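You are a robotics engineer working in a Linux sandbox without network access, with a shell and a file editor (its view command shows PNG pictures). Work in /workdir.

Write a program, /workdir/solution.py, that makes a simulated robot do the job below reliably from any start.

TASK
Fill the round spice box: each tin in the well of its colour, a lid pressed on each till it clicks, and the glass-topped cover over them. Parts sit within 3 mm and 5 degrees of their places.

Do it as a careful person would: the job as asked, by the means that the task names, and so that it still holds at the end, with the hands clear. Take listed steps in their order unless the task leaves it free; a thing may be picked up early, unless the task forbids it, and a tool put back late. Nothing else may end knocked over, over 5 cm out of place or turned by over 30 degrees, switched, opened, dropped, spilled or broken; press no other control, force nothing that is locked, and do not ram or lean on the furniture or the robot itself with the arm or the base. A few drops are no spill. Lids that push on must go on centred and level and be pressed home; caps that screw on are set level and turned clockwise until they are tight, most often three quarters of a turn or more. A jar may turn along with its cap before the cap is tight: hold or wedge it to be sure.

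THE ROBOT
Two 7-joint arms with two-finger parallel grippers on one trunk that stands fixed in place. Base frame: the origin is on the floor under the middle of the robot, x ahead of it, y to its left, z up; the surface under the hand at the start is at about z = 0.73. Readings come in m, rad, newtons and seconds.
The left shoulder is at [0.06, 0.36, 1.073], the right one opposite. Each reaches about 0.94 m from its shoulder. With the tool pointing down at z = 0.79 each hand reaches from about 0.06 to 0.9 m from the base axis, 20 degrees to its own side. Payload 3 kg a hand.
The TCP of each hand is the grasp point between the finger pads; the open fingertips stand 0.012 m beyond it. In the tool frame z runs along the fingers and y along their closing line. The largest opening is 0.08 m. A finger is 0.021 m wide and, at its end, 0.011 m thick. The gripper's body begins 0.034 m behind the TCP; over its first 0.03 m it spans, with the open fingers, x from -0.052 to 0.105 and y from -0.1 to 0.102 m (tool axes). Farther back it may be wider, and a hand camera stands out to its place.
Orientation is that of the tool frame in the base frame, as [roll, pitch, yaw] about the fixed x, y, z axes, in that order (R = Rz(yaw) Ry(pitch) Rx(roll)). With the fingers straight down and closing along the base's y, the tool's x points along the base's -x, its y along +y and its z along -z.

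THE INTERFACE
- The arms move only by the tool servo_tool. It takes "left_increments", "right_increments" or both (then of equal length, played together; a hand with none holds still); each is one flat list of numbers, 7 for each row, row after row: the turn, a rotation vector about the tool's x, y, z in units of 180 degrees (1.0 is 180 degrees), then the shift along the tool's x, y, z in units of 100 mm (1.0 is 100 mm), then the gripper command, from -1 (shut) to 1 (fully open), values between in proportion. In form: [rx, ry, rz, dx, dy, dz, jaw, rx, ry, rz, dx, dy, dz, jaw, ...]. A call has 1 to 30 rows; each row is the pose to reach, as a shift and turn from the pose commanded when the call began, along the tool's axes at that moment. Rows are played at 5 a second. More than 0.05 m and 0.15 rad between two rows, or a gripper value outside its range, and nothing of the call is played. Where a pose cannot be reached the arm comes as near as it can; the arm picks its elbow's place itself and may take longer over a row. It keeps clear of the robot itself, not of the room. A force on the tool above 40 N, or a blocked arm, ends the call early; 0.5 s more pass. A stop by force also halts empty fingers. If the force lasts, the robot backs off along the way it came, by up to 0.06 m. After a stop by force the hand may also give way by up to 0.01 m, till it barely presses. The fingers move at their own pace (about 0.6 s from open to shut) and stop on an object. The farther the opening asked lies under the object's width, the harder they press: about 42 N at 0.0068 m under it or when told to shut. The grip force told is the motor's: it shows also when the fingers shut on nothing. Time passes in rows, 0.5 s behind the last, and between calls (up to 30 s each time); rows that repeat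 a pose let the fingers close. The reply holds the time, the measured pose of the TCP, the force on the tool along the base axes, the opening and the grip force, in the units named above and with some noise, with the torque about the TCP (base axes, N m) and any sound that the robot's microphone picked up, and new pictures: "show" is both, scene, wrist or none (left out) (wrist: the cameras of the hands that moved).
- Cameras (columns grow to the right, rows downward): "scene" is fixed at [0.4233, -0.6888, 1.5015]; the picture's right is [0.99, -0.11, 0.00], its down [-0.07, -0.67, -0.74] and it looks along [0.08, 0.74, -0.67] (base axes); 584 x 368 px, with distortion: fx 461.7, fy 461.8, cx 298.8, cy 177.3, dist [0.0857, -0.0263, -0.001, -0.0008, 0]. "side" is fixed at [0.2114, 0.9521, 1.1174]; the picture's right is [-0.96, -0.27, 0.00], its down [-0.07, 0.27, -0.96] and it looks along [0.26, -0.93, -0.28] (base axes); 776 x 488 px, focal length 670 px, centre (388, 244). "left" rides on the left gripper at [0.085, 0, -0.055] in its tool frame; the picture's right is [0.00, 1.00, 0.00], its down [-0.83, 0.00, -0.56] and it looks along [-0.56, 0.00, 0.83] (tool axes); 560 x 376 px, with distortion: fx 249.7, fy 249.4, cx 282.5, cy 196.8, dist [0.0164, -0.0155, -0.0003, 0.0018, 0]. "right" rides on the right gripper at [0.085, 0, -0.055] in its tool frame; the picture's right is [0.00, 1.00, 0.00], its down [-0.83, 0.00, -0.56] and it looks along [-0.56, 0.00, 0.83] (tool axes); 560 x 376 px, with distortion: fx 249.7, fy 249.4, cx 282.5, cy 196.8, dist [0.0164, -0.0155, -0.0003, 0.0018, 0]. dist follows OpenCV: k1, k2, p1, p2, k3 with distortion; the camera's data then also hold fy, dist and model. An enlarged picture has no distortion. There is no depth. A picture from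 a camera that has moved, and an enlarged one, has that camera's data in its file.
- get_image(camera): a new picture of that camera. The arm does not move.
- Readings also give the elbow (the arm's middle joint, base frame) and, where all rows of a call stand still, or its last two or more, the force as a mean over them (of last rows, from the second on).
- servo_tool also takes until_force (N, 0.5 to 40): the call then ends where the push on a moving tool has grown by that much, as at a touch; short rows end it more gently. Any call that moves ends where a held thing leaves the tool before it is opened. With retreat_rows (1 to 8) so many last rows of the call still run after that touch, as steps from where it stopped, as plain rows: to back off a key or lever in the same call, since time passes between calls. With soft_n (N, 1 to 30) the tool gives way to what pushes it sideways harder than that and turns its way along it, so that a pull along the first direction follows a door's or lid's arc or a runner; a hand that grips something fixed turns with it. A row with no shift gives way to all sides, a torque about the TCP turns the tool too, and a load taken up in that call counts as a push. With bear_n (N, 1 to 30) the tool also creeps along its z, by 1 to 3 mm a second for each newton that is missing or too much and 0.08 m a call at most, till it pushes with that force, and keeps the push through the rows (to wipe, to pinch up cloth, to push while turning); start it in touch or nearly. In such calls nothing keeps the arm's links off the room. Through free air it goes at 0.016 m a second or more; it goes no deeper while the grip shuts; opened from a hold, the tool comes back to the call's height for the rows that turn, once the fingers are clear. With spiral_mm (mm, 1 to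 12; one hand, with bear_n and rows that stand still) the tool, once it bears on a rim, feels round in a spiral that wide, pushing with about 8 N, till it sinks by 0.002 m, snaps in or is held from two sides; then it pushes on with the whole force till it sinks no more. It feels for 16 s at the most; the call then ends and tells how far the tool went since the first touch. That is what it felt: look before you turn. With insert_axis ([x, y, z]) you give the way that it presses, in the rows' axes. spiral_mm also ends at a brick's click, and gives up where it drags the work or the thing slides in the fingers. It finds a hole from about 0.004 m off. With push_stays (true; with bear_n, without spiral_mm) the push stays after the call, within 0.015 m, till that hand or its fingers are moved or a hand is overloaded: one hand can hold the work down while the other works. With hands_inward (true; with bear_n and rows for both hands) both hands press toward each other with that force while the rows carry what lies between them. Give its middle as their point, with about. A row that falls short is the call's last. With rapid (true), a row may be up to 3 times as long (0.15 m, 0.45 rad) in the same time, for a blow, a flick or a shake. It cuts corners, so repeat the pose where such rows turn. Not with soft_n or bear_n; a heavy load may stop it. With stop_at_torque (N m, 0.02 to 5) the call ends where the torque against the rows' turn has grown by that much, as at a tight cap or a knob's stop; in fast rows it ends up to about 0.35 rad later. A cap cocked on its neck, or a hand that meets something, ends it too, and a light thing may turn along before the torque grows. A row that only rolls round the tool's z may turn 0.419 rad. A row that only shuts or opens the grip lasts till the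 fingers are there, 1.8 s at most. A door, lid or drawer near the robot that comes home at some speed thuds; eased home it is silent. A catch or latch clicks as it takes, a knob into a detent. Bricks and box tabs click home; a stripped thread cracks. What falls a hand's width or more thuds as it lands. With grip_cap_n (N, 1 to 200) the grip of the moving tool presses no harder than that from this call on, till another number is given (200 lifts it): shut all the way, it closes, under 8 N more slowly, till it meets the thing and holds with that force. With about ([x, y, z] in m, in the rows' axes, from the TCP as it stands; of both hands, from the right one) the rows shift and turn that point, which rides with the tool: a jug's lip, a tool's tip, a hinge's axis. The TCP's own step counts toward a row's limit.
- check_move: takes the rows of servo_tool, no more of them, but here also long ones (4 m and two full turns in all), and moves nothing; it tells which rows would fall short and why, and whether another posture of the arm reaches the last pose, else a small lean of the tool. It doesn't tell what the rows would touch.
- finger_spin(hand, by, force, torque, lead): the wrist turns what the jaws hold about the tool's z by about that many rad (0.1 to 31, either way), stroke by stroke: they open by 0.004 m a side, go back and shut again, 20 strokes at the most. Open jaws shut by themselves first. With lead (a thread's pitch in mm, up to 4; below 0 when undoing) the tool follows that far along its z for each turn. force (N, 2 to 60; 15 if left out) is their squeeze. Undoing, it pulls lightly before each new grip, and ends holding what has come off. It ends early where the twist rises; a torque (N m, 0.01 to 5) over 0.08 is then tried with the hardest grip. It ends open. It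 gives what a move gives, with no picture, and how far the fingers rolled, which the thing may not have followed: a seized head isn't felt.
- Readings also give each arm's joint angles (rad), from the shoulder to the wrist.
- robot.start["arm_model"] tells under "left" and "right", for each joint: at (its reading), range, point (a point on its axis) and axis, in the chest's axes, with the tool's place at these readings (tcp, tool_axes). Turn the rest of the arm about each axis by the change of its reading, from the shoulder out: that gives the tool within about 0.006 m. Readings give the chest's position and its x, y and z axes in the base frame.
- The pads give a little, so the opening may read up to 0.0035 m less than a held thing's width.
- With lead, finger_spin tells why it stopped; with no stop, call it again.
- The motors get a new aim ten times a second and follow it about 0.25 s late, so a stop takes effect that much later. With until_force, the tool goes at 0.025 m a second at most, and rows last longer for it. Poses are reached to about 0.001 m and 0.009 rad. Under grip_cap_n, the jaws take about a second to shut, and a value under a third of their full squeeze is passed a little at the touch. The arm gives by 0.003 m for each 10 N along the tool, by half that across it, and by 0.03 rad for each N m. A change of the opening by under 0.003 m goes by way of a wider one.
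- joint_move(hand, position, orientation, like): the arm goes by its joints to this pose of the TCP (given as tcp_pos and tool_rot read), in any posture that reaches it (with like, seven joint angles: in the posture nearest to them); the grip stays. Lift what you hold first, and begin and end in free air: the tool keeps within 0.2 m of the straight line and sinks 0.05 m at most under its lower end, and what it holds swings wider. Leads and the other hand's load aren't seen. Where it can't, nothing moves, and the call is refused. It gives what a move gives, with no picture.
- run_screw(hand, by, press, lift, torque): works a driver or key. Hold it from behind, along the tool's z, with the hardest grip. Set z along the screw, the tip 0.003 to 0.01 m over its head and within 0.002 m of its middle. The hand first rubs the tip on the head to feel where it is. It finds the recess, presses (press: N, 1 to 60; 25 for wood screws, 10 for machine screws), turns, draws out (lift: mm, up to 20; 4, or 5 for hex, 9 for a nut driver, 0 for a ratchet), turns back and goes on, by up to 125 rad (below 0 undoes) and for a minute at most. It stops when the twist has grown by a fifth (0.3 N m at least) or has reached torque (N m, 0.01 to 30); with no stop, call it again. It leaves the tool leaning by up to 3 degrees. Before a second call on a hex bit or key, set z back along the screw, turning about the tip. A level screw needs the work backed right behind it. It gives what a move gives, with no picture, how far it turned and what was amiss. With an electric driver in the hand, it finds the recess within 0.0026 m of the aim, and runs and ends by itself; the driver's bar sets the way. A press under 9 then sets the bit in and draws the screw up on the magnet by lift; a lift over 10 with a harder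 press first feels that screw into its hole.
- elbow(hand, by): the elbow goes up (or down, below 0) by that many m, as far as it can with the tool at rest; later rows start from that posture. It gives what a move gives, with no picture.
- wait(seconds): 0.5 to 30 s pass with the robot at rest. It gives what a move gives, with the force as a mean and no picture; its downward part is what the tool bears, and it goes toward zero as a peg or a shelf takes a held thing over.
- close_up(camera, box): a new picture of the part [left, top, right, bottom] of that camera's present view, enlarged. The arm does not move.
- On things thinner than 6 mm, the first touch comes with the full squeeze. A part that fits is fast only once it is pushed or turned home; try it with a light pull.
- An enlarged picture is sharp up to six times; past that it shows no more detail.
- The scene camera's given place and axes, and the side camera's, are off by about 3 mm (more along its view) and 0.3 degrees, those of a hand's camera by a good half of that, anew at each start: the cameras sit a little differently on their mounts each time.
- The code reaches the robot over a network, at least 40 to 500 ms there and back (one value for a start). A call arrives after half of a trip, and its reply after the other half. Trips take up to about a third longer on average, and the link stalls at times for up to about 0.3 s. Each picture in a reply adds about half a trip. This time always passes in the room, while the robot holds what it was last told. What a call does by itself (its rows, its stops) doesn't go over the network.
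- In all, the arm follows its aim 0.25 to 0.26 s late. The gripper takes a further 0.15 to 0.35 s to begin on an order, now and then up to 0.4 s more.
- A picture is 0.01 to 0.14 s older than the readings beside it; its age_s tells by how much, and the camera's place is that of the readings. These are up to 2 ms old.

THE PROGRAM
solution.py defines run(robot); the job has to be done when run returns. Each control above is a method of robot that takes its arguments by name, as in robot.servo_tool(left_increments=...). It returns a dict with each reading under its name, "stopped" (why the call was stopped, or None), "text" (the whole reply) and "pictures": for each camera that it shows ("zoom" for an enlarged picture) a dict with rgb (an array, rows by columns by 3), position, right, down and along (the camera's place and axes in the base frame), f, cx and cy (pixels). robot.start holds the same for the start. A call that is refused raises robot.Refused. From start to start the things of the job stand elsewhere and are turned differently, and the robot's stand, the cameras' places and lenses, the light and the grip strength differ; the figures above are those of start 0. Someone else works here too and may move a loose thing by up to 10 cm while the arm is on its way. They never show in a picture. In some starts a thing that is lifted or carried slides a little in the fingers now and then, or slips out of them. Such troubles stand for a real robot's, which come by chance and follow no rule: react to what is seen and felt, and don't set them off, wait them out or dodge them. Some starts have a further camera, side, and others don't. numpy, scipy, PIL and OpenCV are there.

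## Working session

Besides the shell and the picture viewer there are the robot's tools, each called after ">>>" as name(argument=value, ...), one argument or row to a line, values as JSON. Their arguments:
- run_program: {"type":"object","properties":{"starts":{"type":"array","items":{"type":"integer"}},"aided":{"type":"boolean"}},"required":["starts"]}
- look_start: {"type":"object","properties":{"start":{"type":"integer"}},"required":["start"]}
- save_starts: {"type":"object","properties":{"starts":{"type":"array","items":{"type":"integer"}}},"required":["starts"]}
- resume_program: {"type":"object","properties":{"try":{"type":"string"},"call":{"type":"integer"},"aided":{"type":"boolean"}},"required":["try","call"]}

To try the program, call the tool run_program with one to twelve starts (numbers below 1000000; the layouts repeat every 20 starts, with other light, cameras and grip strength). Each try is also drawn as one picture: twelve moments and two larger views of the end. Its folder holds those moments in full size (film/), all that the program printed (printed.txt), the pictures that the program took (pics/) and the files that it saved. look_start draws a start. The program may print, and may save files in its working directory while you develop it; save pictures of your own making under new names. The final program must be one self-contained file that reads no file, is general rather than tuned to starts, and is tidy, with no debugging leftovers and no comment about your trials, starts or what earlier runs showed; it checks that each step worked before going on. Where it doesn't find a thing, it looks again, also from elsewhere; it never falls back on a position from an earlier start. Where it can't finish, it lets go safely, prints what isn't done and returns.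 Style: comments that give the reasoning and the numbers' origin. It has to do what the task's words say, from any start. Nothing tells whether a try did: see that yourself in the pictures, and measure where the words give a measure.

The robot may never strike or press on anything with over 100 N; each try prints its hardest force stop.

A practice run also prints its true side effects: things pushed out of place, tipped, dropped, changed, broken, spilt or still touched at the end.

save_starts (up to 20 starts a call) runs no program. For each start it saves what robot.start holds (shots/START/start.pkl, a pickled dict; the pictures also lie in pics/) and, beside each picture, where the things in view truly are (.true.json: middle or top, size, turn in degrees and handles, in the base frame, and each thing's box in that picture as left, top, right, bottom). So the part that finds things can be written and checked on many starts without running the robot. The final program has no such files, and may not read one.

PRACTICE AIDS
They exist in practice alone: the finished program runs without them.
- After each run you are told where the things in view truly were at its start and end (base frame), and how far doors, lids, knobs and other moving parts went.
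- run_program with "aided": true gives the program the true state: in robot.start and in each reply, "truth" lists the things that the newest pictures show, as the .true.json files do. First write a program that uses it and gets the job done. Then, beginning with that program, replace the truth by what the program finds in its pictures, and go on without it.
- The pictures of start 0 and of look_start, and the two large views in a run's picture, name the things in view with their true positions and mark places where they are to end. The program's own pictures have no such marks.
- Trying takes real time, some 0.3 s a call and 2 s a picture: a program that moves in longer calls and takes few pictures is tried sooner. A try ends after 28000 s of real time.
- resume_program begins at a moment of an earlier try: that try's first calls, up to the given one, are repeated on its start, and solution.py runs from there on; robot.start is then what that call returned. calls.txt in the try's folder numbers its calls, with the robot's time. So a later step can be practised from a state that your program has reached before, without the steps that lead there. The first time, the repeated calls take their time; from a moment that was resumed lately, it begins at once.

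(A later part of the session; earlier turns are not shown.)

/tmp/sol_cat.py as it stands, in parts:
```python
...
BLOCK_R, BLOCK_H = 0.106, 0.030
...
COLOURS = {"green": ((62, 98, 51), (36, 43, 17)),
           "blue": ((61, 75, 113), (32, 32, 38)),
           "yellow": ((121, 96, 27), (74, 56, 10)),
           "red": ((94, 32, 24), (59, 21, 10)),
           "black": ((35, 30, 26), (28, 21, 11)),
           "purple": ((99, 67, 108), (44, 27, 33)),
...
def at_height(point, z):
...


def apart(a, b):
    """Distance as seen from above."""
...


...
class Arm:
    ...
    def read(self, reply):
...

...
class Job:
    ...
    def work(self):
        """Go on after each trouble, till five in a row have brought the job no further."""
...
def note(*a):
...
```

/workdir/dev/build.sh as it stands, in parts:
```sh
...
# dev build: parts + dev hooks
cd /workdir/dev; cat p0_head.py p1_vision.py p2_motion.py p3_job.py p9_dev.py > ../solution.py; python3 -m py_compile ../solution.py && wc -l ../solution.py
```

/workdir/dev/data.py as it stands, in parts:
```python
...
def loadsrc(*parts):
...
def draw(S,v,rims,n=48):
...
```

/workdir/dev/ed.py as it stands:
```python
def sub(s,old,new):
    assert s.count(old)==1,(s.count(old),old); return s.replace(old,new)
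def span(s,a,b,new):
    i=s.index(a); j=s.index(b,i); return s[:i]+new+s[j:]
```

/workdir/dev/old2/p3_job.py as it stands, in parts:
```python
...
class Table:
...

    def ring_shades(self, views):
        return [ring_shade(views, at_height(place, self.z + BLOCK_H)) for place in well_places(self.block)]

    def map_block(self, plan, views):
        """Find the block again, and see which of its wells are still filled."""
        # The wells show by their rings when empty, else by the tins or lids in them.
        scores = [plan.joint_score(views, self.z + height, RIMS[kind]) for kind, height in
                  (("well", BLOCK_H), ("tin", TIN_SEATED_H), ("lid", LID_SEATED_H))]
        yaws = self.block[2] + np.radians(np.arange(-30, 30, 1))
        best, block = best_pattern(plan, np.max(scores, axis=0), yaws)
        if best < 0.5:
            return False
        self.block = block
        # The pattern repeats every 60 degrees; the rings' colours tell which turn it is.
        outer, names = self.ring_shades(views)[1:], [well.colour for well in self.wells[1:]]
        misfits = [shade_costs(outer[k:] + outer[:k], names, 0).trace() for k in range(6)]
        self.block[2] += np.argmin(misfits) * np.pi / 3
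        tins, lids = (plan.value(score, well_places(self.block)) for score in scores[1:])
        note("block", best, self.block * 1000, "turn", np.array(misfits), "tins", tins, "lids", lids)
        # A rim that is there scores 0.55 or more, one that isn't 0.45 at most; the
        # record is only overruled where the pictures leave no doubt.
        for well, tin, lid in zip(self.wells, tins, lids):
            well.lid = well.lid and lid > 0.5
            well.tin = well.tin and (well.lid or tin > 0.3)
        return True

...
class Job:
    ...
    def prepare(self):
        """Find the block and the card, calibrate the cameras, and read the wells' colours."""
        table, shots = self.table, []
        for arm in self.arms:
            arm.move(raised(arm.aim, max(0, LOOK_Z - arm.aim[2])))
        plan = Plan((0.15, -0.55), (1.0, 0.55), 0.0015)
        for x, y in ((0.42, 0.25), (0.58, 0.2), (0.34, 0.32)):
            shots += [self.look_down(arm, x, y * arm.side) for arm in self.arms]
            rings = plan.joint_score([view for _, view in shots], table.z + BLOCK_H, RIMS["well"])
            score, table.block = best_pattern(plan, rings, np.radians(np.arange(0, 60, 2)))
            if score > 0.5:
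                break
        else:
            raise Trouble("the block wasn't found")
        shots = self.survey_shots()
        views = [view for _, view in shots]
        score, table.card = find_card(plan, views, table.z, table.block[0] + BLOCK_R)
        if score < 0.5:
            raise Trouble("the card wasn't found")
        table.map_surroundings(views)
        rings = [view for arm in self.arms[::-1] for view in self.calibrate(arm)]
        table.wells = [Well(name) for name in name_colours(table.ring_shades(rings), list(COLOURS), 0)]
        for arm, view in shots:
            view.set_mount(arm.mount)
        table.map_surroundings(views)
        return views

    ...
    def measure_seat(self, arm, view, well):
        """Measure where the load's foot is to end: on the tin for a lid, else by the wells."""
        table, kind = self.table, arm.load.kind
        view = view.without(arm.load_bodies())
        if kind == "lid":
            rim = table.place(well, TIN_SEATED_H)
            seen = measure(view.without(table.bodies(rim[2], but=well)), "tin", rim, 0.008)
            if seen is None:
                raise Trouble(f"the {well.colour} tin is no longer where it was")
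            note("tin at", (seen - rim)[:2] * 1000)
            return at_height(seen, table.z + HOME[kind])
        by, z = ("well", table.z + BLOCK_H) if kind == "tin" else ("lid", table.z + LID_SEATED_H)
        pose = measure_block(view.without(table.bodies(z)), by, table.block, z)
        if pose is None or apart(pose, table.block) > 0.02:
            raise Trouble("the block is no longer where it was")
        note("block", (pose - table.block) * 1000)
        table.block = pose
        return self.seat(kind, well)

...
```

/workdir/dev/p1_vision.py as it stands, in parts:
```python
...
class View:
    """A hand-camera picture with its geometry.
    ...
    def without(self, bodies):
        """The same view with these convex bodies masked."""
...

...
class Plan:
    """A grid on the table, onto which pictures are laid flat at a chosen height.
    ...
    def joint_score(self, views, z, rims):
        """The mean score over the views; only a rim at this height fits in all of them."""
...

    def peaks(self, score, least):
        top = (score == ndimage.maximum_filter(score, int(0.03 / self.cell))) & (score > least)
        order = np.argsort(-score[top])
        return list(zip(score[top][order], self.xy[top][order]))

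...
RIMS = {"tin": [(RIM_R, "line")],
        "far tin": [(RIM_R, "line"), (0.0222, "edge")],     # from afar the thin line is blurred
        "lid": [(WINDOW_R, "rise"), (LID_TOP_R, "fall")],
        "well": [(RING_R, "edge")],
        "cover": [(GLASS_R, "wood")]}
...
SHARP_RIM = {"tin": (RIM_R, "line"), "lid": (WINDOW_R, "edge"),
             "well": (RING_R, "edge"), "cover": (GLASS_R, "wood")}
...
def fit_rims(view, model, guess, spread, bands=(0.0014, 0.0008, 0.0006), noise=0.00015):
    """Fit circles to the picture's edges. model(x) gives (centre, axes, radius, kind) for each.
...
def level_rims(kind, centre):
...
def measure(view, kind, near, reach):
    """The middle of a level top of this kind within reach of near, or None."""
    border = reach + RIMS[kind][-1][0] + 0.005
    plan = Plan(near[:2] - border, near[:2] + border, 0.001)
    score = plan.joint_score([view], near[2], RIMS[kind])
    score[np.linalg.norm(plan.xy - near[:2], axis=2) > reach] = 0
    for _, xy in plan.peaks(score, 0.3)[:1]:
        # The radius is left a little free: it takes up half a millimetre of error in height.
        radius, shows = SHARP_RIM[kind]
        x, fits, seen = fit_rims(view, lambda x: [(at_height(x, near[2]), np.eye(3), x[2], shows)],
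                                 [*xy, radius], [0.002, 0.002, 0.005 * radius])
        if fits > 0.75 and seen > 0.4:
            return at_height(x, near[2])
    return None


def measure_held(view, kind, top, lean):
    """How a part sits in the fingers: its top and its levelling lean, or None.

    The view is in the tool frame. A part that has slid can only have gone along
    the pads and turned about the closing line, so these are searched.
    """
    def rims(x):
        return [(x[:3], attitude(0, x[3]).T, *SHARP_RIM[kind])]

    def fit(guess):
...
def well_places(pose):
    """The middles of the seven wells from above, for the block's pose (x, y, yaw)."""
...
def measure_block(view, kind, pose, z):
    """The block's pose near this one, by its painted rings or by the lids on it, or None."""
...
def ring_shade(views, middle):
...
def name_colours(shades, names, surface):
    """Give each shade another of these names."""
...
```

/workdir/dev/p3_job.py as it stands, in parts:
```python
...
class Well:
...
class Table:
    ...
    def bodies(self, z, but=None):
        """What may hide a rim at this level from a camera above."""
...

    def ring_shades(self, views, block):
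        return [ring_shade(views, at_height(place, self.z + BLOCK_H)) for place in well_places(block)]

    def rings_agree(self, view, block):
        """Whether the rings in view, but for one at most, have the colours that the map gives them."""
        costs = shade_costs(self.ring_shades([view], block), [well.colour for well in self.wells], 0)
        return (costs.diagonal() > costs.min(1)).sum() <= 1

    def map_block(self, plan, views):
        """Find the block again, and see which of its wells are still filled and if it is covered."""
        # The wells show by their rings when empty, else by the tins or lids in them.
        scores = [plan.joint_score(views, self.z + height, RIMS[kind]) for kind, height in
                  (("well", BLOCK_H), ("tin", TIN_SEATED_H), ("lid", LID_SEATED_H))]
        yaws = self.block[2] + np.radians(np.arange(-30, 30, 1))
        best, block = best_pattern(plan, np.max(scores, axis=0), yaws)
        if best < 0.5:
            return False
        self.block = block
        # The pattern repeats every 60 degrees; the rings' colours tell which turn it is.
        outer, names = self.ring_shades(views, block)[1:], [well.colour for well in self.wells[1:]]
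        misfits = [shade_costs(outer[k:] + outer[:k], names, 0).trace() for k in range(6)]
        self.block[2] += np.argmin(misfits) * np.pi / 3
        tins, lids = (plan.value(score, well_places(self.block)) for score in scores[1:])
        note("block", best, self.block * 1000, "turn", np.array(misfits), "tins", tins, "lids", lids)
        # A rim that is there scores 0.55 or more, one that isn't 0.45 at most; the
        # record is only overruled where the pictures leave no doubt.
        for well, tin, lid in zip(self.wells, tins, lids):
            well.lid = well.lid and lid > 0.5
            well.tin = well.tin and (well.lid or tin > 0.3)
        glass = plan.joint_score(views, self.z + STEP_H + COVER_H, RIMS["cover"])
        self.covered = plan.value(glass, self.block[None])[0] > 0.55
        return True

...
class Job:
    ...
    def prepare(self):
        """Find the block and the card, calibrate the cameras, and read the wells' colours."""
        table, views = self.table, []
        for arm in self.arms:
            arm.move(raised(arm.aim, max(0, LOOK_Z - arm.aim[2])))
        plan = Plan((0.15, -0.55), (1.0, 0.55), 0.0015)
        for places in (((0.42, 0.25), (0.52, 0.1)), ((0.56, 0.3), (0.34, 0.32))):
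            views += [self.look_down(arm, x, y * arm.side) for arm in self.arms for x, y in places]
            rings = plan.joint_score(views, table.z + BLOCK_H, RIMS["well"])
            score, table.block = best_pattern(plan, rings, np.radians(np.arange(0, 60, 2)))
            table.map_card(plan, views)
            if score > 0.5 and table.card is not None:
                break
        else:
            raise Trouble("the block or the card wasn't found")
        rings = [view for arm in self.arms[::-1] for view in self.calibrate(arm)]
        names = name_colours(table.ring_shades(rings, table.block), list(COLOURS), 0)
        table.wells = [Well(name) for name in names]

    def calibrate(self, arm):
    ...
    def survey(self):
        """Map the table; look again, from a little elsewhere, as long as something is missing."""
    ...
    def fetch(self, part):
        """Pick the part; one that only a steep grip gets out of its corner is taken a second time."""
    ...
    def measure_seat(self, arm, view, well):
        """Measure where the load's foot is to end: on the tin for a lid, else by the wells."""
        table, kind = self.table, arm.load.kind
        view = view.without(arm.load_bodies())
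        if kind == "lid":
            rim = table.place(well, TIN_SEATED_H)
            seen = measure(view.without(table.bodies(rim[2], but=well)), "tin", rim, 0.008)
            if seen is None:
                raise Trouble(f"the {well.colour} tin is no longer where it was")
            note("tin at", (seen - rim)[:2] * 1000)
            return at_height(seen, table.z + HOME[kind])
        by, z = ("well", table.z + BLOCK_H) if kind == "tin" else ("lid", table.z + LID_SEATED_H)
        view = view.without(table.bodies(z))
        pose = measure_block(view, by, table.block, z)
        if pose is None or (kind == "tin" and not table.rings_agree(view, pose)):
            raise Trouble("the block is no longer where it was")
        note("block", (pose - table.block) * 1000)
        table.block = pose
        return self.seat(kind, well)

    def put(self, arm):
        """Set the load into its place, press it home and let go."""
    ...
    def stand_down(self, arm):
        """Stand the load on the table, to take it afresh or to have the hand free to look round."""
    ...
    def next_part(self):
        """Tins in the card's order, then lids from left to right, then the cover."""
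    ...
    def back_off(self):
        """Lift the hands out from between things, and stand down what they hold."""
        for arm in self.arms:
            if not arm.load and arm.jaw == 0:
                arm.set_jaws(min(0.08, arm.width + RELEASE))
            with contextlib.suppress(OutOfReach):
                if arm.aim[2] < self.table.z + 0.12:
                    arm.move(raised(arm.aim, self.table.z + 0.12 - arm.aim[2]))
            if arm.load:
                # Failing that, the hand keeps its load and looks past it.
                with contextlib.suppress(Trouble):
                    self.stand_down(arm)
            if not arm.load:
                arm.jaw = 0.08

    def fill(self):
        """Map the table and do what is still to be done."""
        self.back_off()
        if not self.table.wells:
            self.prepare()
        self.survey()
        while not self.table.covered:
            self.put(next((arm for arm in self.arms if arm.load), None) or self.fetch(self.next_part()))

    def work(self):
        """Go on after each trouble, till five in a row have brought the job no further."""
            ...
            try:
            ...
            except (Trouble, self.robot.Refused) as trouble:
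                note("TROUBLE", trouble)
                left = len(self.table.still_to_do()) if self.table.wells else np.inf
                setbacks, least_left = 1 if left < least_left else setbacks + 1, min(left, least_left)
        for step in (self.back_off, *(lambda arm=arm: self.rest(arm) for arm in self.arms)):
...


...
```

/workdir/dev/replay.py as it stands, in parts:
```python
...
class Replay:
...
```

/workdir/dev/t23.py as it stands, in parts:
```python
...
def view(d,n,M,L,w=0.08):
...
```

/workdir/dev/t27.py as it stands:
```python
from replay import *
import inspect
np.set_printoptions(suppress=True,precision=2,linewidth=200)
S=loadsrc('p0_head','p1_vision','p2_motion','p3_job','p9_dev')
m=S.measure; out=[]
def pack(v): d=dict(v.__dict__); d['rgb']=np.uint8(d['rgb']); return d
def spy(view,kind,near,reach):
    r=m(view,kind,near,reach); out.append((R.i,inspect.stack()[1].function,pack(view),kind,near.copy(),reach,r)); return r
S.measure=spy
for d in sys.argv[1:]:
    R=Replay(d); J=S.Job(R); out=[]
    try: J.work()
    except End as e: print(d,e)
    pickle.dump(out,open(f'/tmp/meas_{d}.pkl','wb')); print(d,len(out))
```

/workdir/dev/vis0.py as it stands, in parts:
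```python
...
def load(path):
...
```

```bash
cd /workdir/runs; for d in 019_*; do echo == $d; grep -E -B3 "TROUBLE|HEARD" $d/notes.txt | cut -c1-140; grep -E "stand down" $d/notes.txt; done; cd ../dev; python3 t17.py 019; python3 stats.py 019 | tail -16; grep -h -E " tin [1-7] \[" ../runs/019*/notes.txt | cut -d' ' -f3-
```

```text
== 019_start100
== 019_start101
277 #130 seen [-1.35 -2.23]
277 #130 shade purple [-0.00 0.21 0.11]
284 #133 gripped [0.43 -0.23 -5.50] 44.30
286 #134 TROUBLE the tin slipped out of the left hand
--
390 #180 gripped [-0.52 0.26 -5.00] 44.70
395 #183 load [-0.55 -0.40 -0.40] 0.28 1.00
395 #183 block fits 0.71 0.49
395 #183 TROUBLE the block is no longer where it was
397 #184 stand down [406.00 182.21] 0.00
== 019_start102
311 #146 shade white [-0.09 0.13 0.09]
318 #149 gripped [0.65 1.72 -4.73] 44.50
322 #152 load [10.98 0.11 -4.29] -6.50 1.00
322 #152 TROUBLE a tin has tipped in the fingers
326 #153 stand down [396.50 250.67] 0.00
== 019_start105
85 #46 lid 7 [0.97, 0.97, 0.96, 0.96, 0.95, 0.94, 0.93]
85 #46 tin 7 [0.83, 0.76, 0.76, 0.72, 0.71, 0.7, 0.66, 0.44, 0.42]
85 #47 grip tin green [0.503 0.197] left [0.000 0.000] 10.51 0
118 #49 TROUBLE a tin is no longer where it was seen
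283 #128 stand down [784.50 274.79] -85.00
565 #285 stand down [697.00 -126.36] 0.00
== 019_start106
== 019_start107
288 #149 gripped [0.60 -0.77 -4.89] 44.50
292 #152 load [-0.60 0.22 0.02] -0.05 0.98
292 #152 block fits 0.77 0.47
292 #152 TROUBLE the block is no longer where it was
--
374 #186 gripped [-0.94 0.20 -3.79] 44.40
377 #189 load [-0.90 0.21 -0.14] 0.07 1.00
377 #189 block fits 0.80 0.48
377 #189 TROUBLE the block is no longer where it was
293 #153 stand down [347.00 136.95] 0.00
379 #190 stand down [346.00 136.45] 0.00
== 019_start109
== 019_start110
327 #159 gripped [1.02 -0.02 -3.97] 44.60
331 #162 load [-0.89 0.09 -0.01] -0.04 1.00
331 #162 block fits 0.79 0.47
331 #162 TROUBLE the block is no longer where it was
333 #163 stand down [339.50 148.83] 0.00
== 019_start113
431 #239 seen [0.82 -0.55]
438 #242 gripped [-0.52 -0.54 3.88] 49.70
442 #245 load [0.04 -0.32 -0.88] -0.02 0.94
442 #245 TROUBLE the yellow tin is no longer where it was
232 #118 stand down [714.33 306.00] -50.00
444 #246 stand down [612.25 -212.33] 0.00
== 019_start115
266 #134 stand down [731.50 327.10] -75.00
019_start10 tin/load/l [ 0.8 -0.2 -0.5 -0.1] lid/load/l [ 0.8 -0.2 -0.8  0. ] lid/load/r [ 0.3 -0.2 -0.8  0.2]
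019_start11 tin/load/l [-1.1  0.1 -0.2 -0.1] lid/load/l [-0.1  0.1 -1.1 -0.1] lid/load/r [-0.5  0.4 -0.7  0.2]
019_start11 tin/load/l [-0.6  0.  -0.2 -0.1] lid/load/l [-0.3 -0.  -0.7  0.2] lid/load/r [ 0.  -0.3 -0.8 -0. ]
019_start11 tin/load/l [ 0.6 -0.3 -0.4  0.1] lid/load/l [ 0.9 -0.3 -0.8  0.2] lid/load/r [ 0.7  0.1 -0.8  0.1]
('cover', 'home', 'right') 10 [ 0.4   0.07  0.58 -0.4   0.1  -2.25] sd [0.24 0.48 0.62 0.59 0.3  0.74]
('cover', 'load', 'right') 10 [ 0.53 -0.03 -1.33 -0.02] sd [0.52 0.24 0.15 0.1 ]
('lid', 'caught', 'left') 1 [-0.09 -0.39  7.06 -0.9   0.4  -0.5 ] sd [0. 0. 0. 0. 0. 0.]
('lid', 'home', 'left') 25 [ 0.2  -0.07  0.43 -0.2   0.    0.9 ] sd [0.33 0.46 0.49 0.44 0.59 0.59]
('lid', 'home', 'right') 44 [ 0.23 -0.03  0.24 -0.15 -0.3   0.75] sd [0.32 0.33 0.43 0.44 0.59 0.74]
('lid', 'load', 'left') 26 [ 0.14 -0.   -0.8   0.14] sd [0.9  0.27 0.3  0.21]
('lid', 'load', 'right') 45 [ 0.3   0.09 -0.82  0.07] sd [0.74 0.28 0.18 0.15]
('lid', 'tin at', 'left') 26 [-0.06  0.12] sd [0.3  0.58]
('lid', 'tin at', 'right') 44 [-0.1   0.46] sd [0.69 0.86]
('tin', 'caught', 'left') 2 [ 0.28 -0.02 16.36 -0.05  0.05 -0.3 ] sd [0.02 0.   0.63 0.67 0.52 0.44]
('tin', 'home', 'left') 68 [ 0.2   0.    0.29 -0.05  0.    0.6 ] sd [0.38 0.3  0.32 0.52 0.59 0.74]
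('tin', 'load', 'left') 75 [-0.23  0.03 -0.27 -0.03] sd [0.83 0.24 0.3  0.15]
tin 7 [0.81, 0.72, 0.7, 0.68, 0.64, 0.64, 0.63, 0.44]
tin 7 [0.75, 0.74, 0.73, 0.72, 0.69, 0.6, 0.6, 0.42]
tin 2 [0.78, 0.59, 0.5, 0.49]
tin 1 [0.79, 0.51, 0.48]
tin 7 [0.84, 0.77, 0.77, 0.76, 0.71, 0.67, 0.67, 0.42, 0.39]
tin 1 [0.84, 0.54, 0.49]
tin 7 [0.83, 0.76, 0.76, 0.72, 0.71, 0.7, 0.66, 0.44, 0.42]
tin 7 [0.84, 0.76, 0.76, 0.71, 0.7, 0.68, 0.67, 0.48, 0.48]
tin 7 [0.79, 0.74, 0.73, 0.73, 0.68, 0.66, 0.64, 0.44, 0.41]
tin 7 [0.83, 0.75, 0.75, 0.74, 0.73, 0.67, 0.65, 0.43, 0.42]
tin 1 [0.83, 0.52, 0.49]
tin 1 [0.82, 0.47, 0.47]
tin 7 [0.79, 0.75, 0.74, 0.73, 0.72, 0.72, 0.64, 0.45, 0.42]
tin 7 [0.84, 0.78, 0.77, 0.76, 0.7, 0.69, 0.67, 0.46, 0.43]
tin 1 [0.83, 0.49, 0.49]
tin 7 [0.79, 0.7, 0.7, 0.67, 0.67, 0.64, 0.55, 0.46, 0.44]
tin 7 [0.84, 0.77, 0.77, 0.75, 0.72, 0.67, 0.54, 0.44, 0.4]
```

View /workdir/runs/019_start107/film.png

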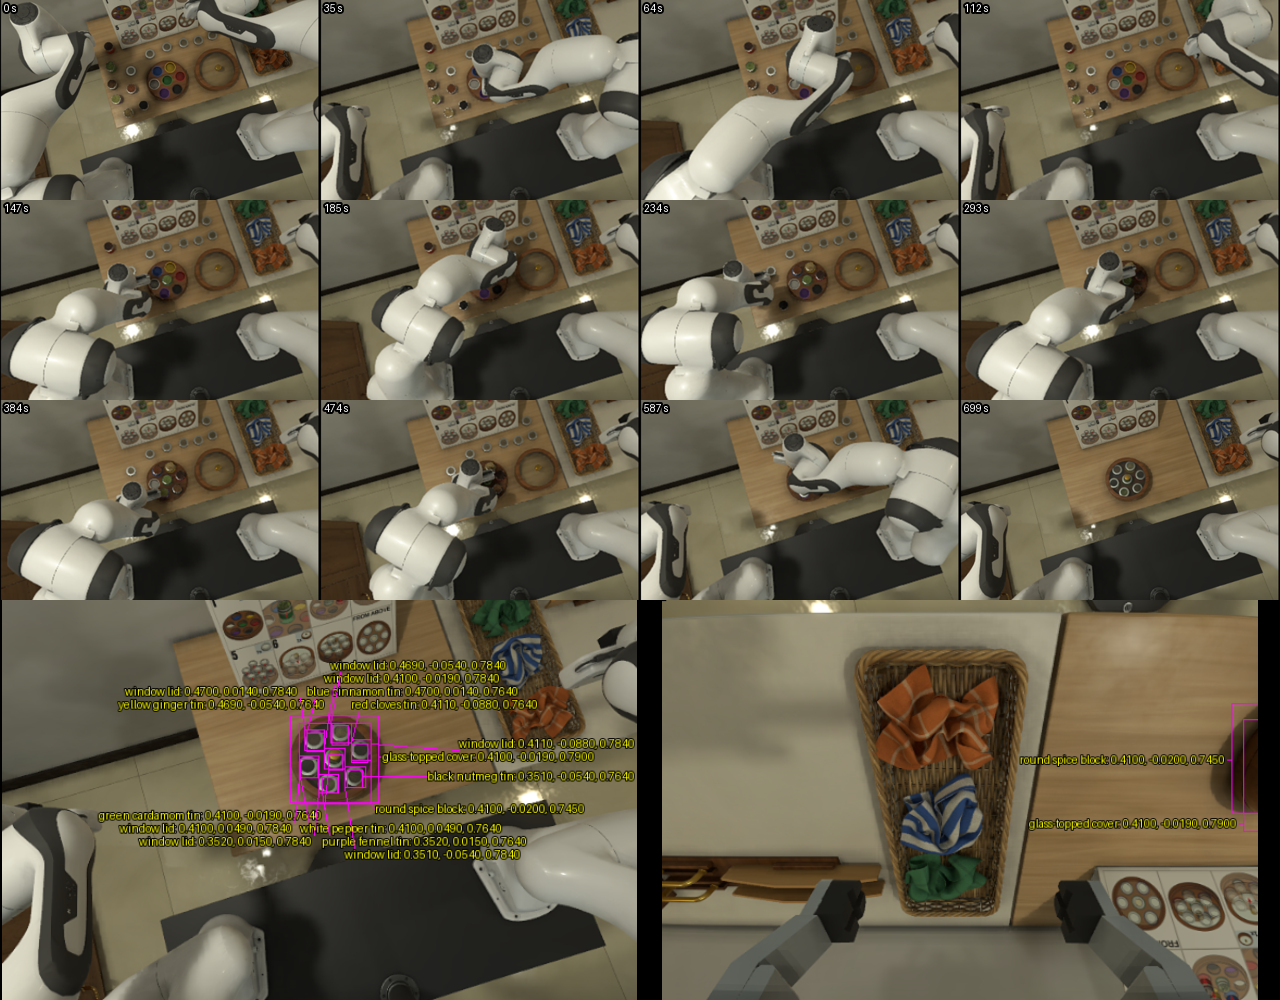

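```bash
cd /workdir/dev; grep -E "block [0-9]" ../runs/019_start113/notes.txt | cut -c1-200;  grep -E "grip tin green" ../runs/019_start105/notes.txt; grep -h -E " block \[" ../runs/01[89]*/notes.txt | tr -d '[]' | awk '{m=sqrt($4*$4+$5*$5); print m}' | sort -n | tail -5; cat > t31.py <<'E'
from replay import *
np.set_printoptions(suppress=True,precision=3,linewidth=200)
S=loadsrc('p0_head','p1_vision','p2_motion','p3_job','p9_dev')
m=S.measure; ims=[]
def spy(view,kind,near,reach):
    r=m(view,kind,near,reach)
    if r is None:
        border=reach+S.RIMS[kind][-1][0]+0.005; plan=S.Plan(near[:2]-border,near[:2]+border,0.001)
        score=plan.joint_score([view],near[2],S.RIMS[kind]); pk=plan.peaks(score,0.1); print(near,pk[:3])
        print(S.fit_rims(view,lambda x:S.level_rims(kind,S.at_height(x,near[2])),pk[0][1],[0.002,0.002]))
        cv2.imwrite('m0.png',draw(S,view,S.level_rims(kind,near)))
    return r
S.measure=spy
R=Replay('019_start113',245)
try: S.Job(R).work()
except End as e: print(e)
E
python3 t31.py
```

```text
80 #46 block 0.84 [434.00 23.00 549.41] turn [1.57 5.44 5.51 6.37 5.19 5.11] tins [0.14 0.13 0.08 0.27 0.23 0.12 0.15] lids [-0.03 -0.06 -0.02 0.06 -0.01 -0.02 -0.05]
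487 #273 block 0.80 [434.50 24.50 550.16] turn [2.91 4.50 4.90 5.47 4.75 4.71] tins [0.77 0.74 0.76 0.78 0.69 0.68 0.51] lids [0.94 0.92 0.92 0.93 0.44 0.60 0.24]
85 #47 grip tin green [0.503 0.197] left [0.000 0.000] 10.51 0
184 #74 grip tin green [0.529 0.180] left [45.00 0.00] 9.58 0
1.8143
1.95328
2.07454
2.14374
2.55237
[ 0.494 -0.01   0.786] [(np.float32(0.61995965), array([ 0.49 , -0.006]))]
(array([ 0.49 , -0.006]), np.float64(0.5961538461538461), np.float64(0.7222222222222222))
end
```

View /workdir/dev/m0.png

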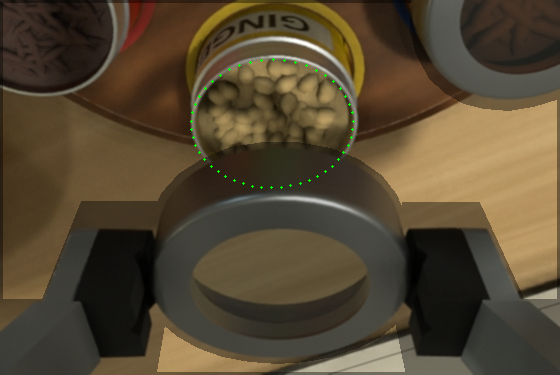

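```bash
cd /workdir/dev; mkdir -p old3; cp p*.py old3/; python3 - <<'E'
from ed import *
s=open('p1_vision.py').read()
s=sub(s,'''    def peaks(self, score, least):
        top = (score == ndimage.maximum_filter(score, int(0.03 / self.cell))) & (score > least)
''','''    def peaks(self, score, least, window=0.03):
        """Scores above least that are the best in a window round them, with their places; best first."""
        top = (score == ndimage.maximum_filter(score, round(window / self.cell))) & (score > least)
''')
s=span(s,"    for _, xy in plan.peaks(score, 0.3)[:1]:","def measure_held",'''    # A label's edge or a seam may score as well as the rim, so several peaks are fitted.
    # The radius is left a little free: it takes up half a millimetre of error in height.
    radius, shows = SHARP_RIM[kind]
    tries = [fit_rims(view, lambda x: [(at_height(x, near[2]), np.eye(3), x[2], shows)],
                      [*xy, radius], [0.002, 0.002, 0.005 * radius])
             for _, xy in plan.peaks(score, 0.3, window=0.005)[:3]]
    x, fits, seen = max(tries, key=lambda fit: fit[1], default=(None, 0, 0))
    return at_height(x, near[2]) if fits > 0.7 and seen > 0.4 else None


''')
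open('p1_vision.py','w').write(s)
s=open('p3_job.py').read()
s=span(s,"    def rings_agree(self","    def map_block","")
s=sub(s,'''        view = view.without(table.bodies(z))
        pose = measure_block(view, by, table.block, z)
        if pose is None or (kind == "tin" and not table.rings_agree(view, pose)):
''','''        pose = measure_block(view.without(table.bodies(z)), by, table.block, z)
        # Beyond the survey's error the block has been moved, perhaps by more than a whole well.
        if pose is None or apart(pose, table.block) > 0.006:
''')
s=sub(s,'''    def ring_shades(self, views, block):
        return [ring_shade(views, at_height(place, self.z + BLOCK_H)) for place in well_places(block)]
''','''    def ring_shades(self, views):
        return [ring_shade(views, at_height(place, self.z + BLOCK_H)) for place in well_places(self.block)]
''')
s=sub(s,"self.ring_shades(views, block)[1:]","self.ring_shades(views)[1:]")
s=sub(s,"        names = name_colours(table.ring_shades(rings, table.block), list(COLOURS), 0)\n        table.wells = [Well(name) for name in names]\n","        table.wells = [Well(name) for name in name_colours(table.ring_shades(rings), list(COLOURS), 0)]\n")
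s=sub(s,'''        # A rim that is there scores 0.55 or more, one that isn't 0.45 at most; the
        # record is only overruled where the pictures leave no doubt.
''','''        # The record is only overruled where hardly anything of the rim shows.
''')
s=sub(s,'''        while not self.table.covered:
            self.put(next((arm for arm in self.arms if arm.load), None) or self.fetch(self.next_part()))
''','''        for arm in self.arms:
            if arm.load:
                self.stand_down(arm)
        while not self.table.covered:
            self.put(self.fetch(self.next_part()))
''')
s=sub(s,"# Failing that, the hand keeps its load and looks past it.","# If the map is too stale for that, the hand keeps its load till after the survey.")
s=sub(s,'''                note("TROUBLE", trouble)
''','''                note("TROUBLE", trouble)
                print("Looking again:", trouble)
''')
open('p3_job.py','w').write(s)
E
cat > t32.py <<'E'
from replay import *
np.set_printoptions(suppress=True,precision=2,linewidth=200)
S=loadsrc('p0_head','p1_vision','p2_motion','p3_job','p9_dev')
def unpack(d): v=S.View.__new__(S.View); v.__dict__.update(d); v.rgb=np.float32(v.rgb); return v
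n=0
for f in sorted(glob.glob('/tmp/meas_*.pkl')):
    for i,fn,v,kind,near,reach,r in pickle.load(open(f,'rb')):
        q=S.measure(unpack(v),kind,near,reach); n+=1
        if (q is None)!=(r is None) or (q is not None and S.apart(q,r)>0.0003): print(f[-6:-4],i,fn,kind,None if r is None else (r-near)*1000,None if q is None else (q-near)*1000)
print(n)
E
python3 t32.py; sed -e "s/'p0_head','p1_vision','p2_motion','p3_job','p9_dev'/*['old3\/'+p for p in ('p0_head','p1_vision','p2_motion','p3_job','p9_dev')]/" t27.py > t27b.py; rm /tmp/meas_*; python3 t27b.py 019_start113 019_start100 019_start101 019_start102 019_start105 >/dev/null & python3 t27b.py 019_start106 019_start107 019_start109 019_start110 019_start115 > /dev/null; wait; python3 t32.py; python3 t28.py
```

```text
83 325 put cover [ 0.06 -0.03  0.  ] [0.49 0.15 0.  ]
85 204 pick tin [-2.06  9.99  0.  ] None
85 420 put cover [-0.29 -0.16  0.  ] [0.02 0.21 0.  ]
88 288 put cover [0.02 0.56 0.  ] [0.44 0.65 0.  ]
95 332 put cover None [0.39 0.34 0.  ]
99 319 put cover [-0.09 -0.97  0.  ] [ 0.21 -0.64  0.  ]
234
13 245 measure_seat tin None [-0.38  0.85  0.  ]
383
('pick', 'tin') 80 med [0.83 1.   1.   1.   0.01 0.  ]
     score [0.17 0.76 0.76 0.77 0.77 0.77 0.77 0.77]
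     fits [0.17 1.   1.   1.   1.   1.   1.   1.  ]
     seen [1. 1. 1. 1. 1. 1. 1. 1.]
     fits2 [0.18 1.   1.   1.   1.   1.   1.   1.  ]
('put', 'tin') 70 med [0.85 1.   1.   1.   0.04 0.01]
     score [0.74 0.74 0.75 0.78 0.78 0.78 0.79 0.79]
     fits [1. 1. 1. 1. 1. 1. 1. 1.]
     seen [1. 1. 1. 1. 1. 1. 1. 1.]
     fits2 [1. 1. 1. 1. 1. 1. 1. 1.]
('pick', 'lid') 72 med [0.98 1.   1.   1.   0.01 0.  ]
     score [0.93 0.97 0.97 0.97 0.97 0.97 0.97 0.97]
     fits [0.93 0.96 0.96 0.96 0.96 0.97 0.97 0.97]
     seen [1. 1. 1. 1. 1. 1. 1. 1.]
     fits2 [0.93 0.94 0.96 0.96 0.97 0.97 0.97 0.97]
('measure_seat', 'tin') 71 med [0.71 1.   0.67 1.   0.03 0.04]
     score [0.57 0.61 0.62 0.62 0.63 0.64 0.64 0.65]
     fits [0.6  0.96 0.96 0.98 0.98 0.98 1.   1.  ]
     seen [0.6  0.6  0.6  0.62 0.62 0.64 0.64 0.64]
     fits2 [0.71 0.98 0.98 1.   1.   1.   1.   1.  ]
('put', 'lid') 70 med [0.97 1.   1.   1.   0.05 0.01]
     score [0.91 0.92 0.94 0.94 0.94 0.94 0.94 0.94]
     fits [0.99 0.99 1.   1.   1.   1.   1.   1.  ]
     seen [1. 1. 1. 1. 1. 1. 1. 1.]
     fits2 [0.99 0.99 1.   1.   1.   1.   1.   1.  ]
('pick', 'cover') 10 med [0.96 0.97 1.   1.   0.1  0.04]
     score [0.95 0.96 0.96 0.96 0.96 0.97 0.97 0.97]
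     fits [0.71 0.89 0.92 0.94 0.97 0.97 1.   1.  ]
     seen [1. 1. 1. 1. 1. 1. 1. 1.]
     fits2 [0.94 0.94 0.97 0.99 1.   1.   1.   1.  ]
('put', 'cover') 10 med [0.98 0.48 0.86 0.98 0.52 0.62]
     score [0.98 0.98 0.98 0.98 0.98 0.98 0.98 0.98]
     fits [0.35 0.44 0.45 0.45 0.47 0.48 0.5  0.53]
     seen [0.83 0.86 0.86 0.86 0.86 0.86 0.86 0.86]
     fits2 [0.9  0.97 0.97 0.98 0.98 0.98 1.   1.  ]
```

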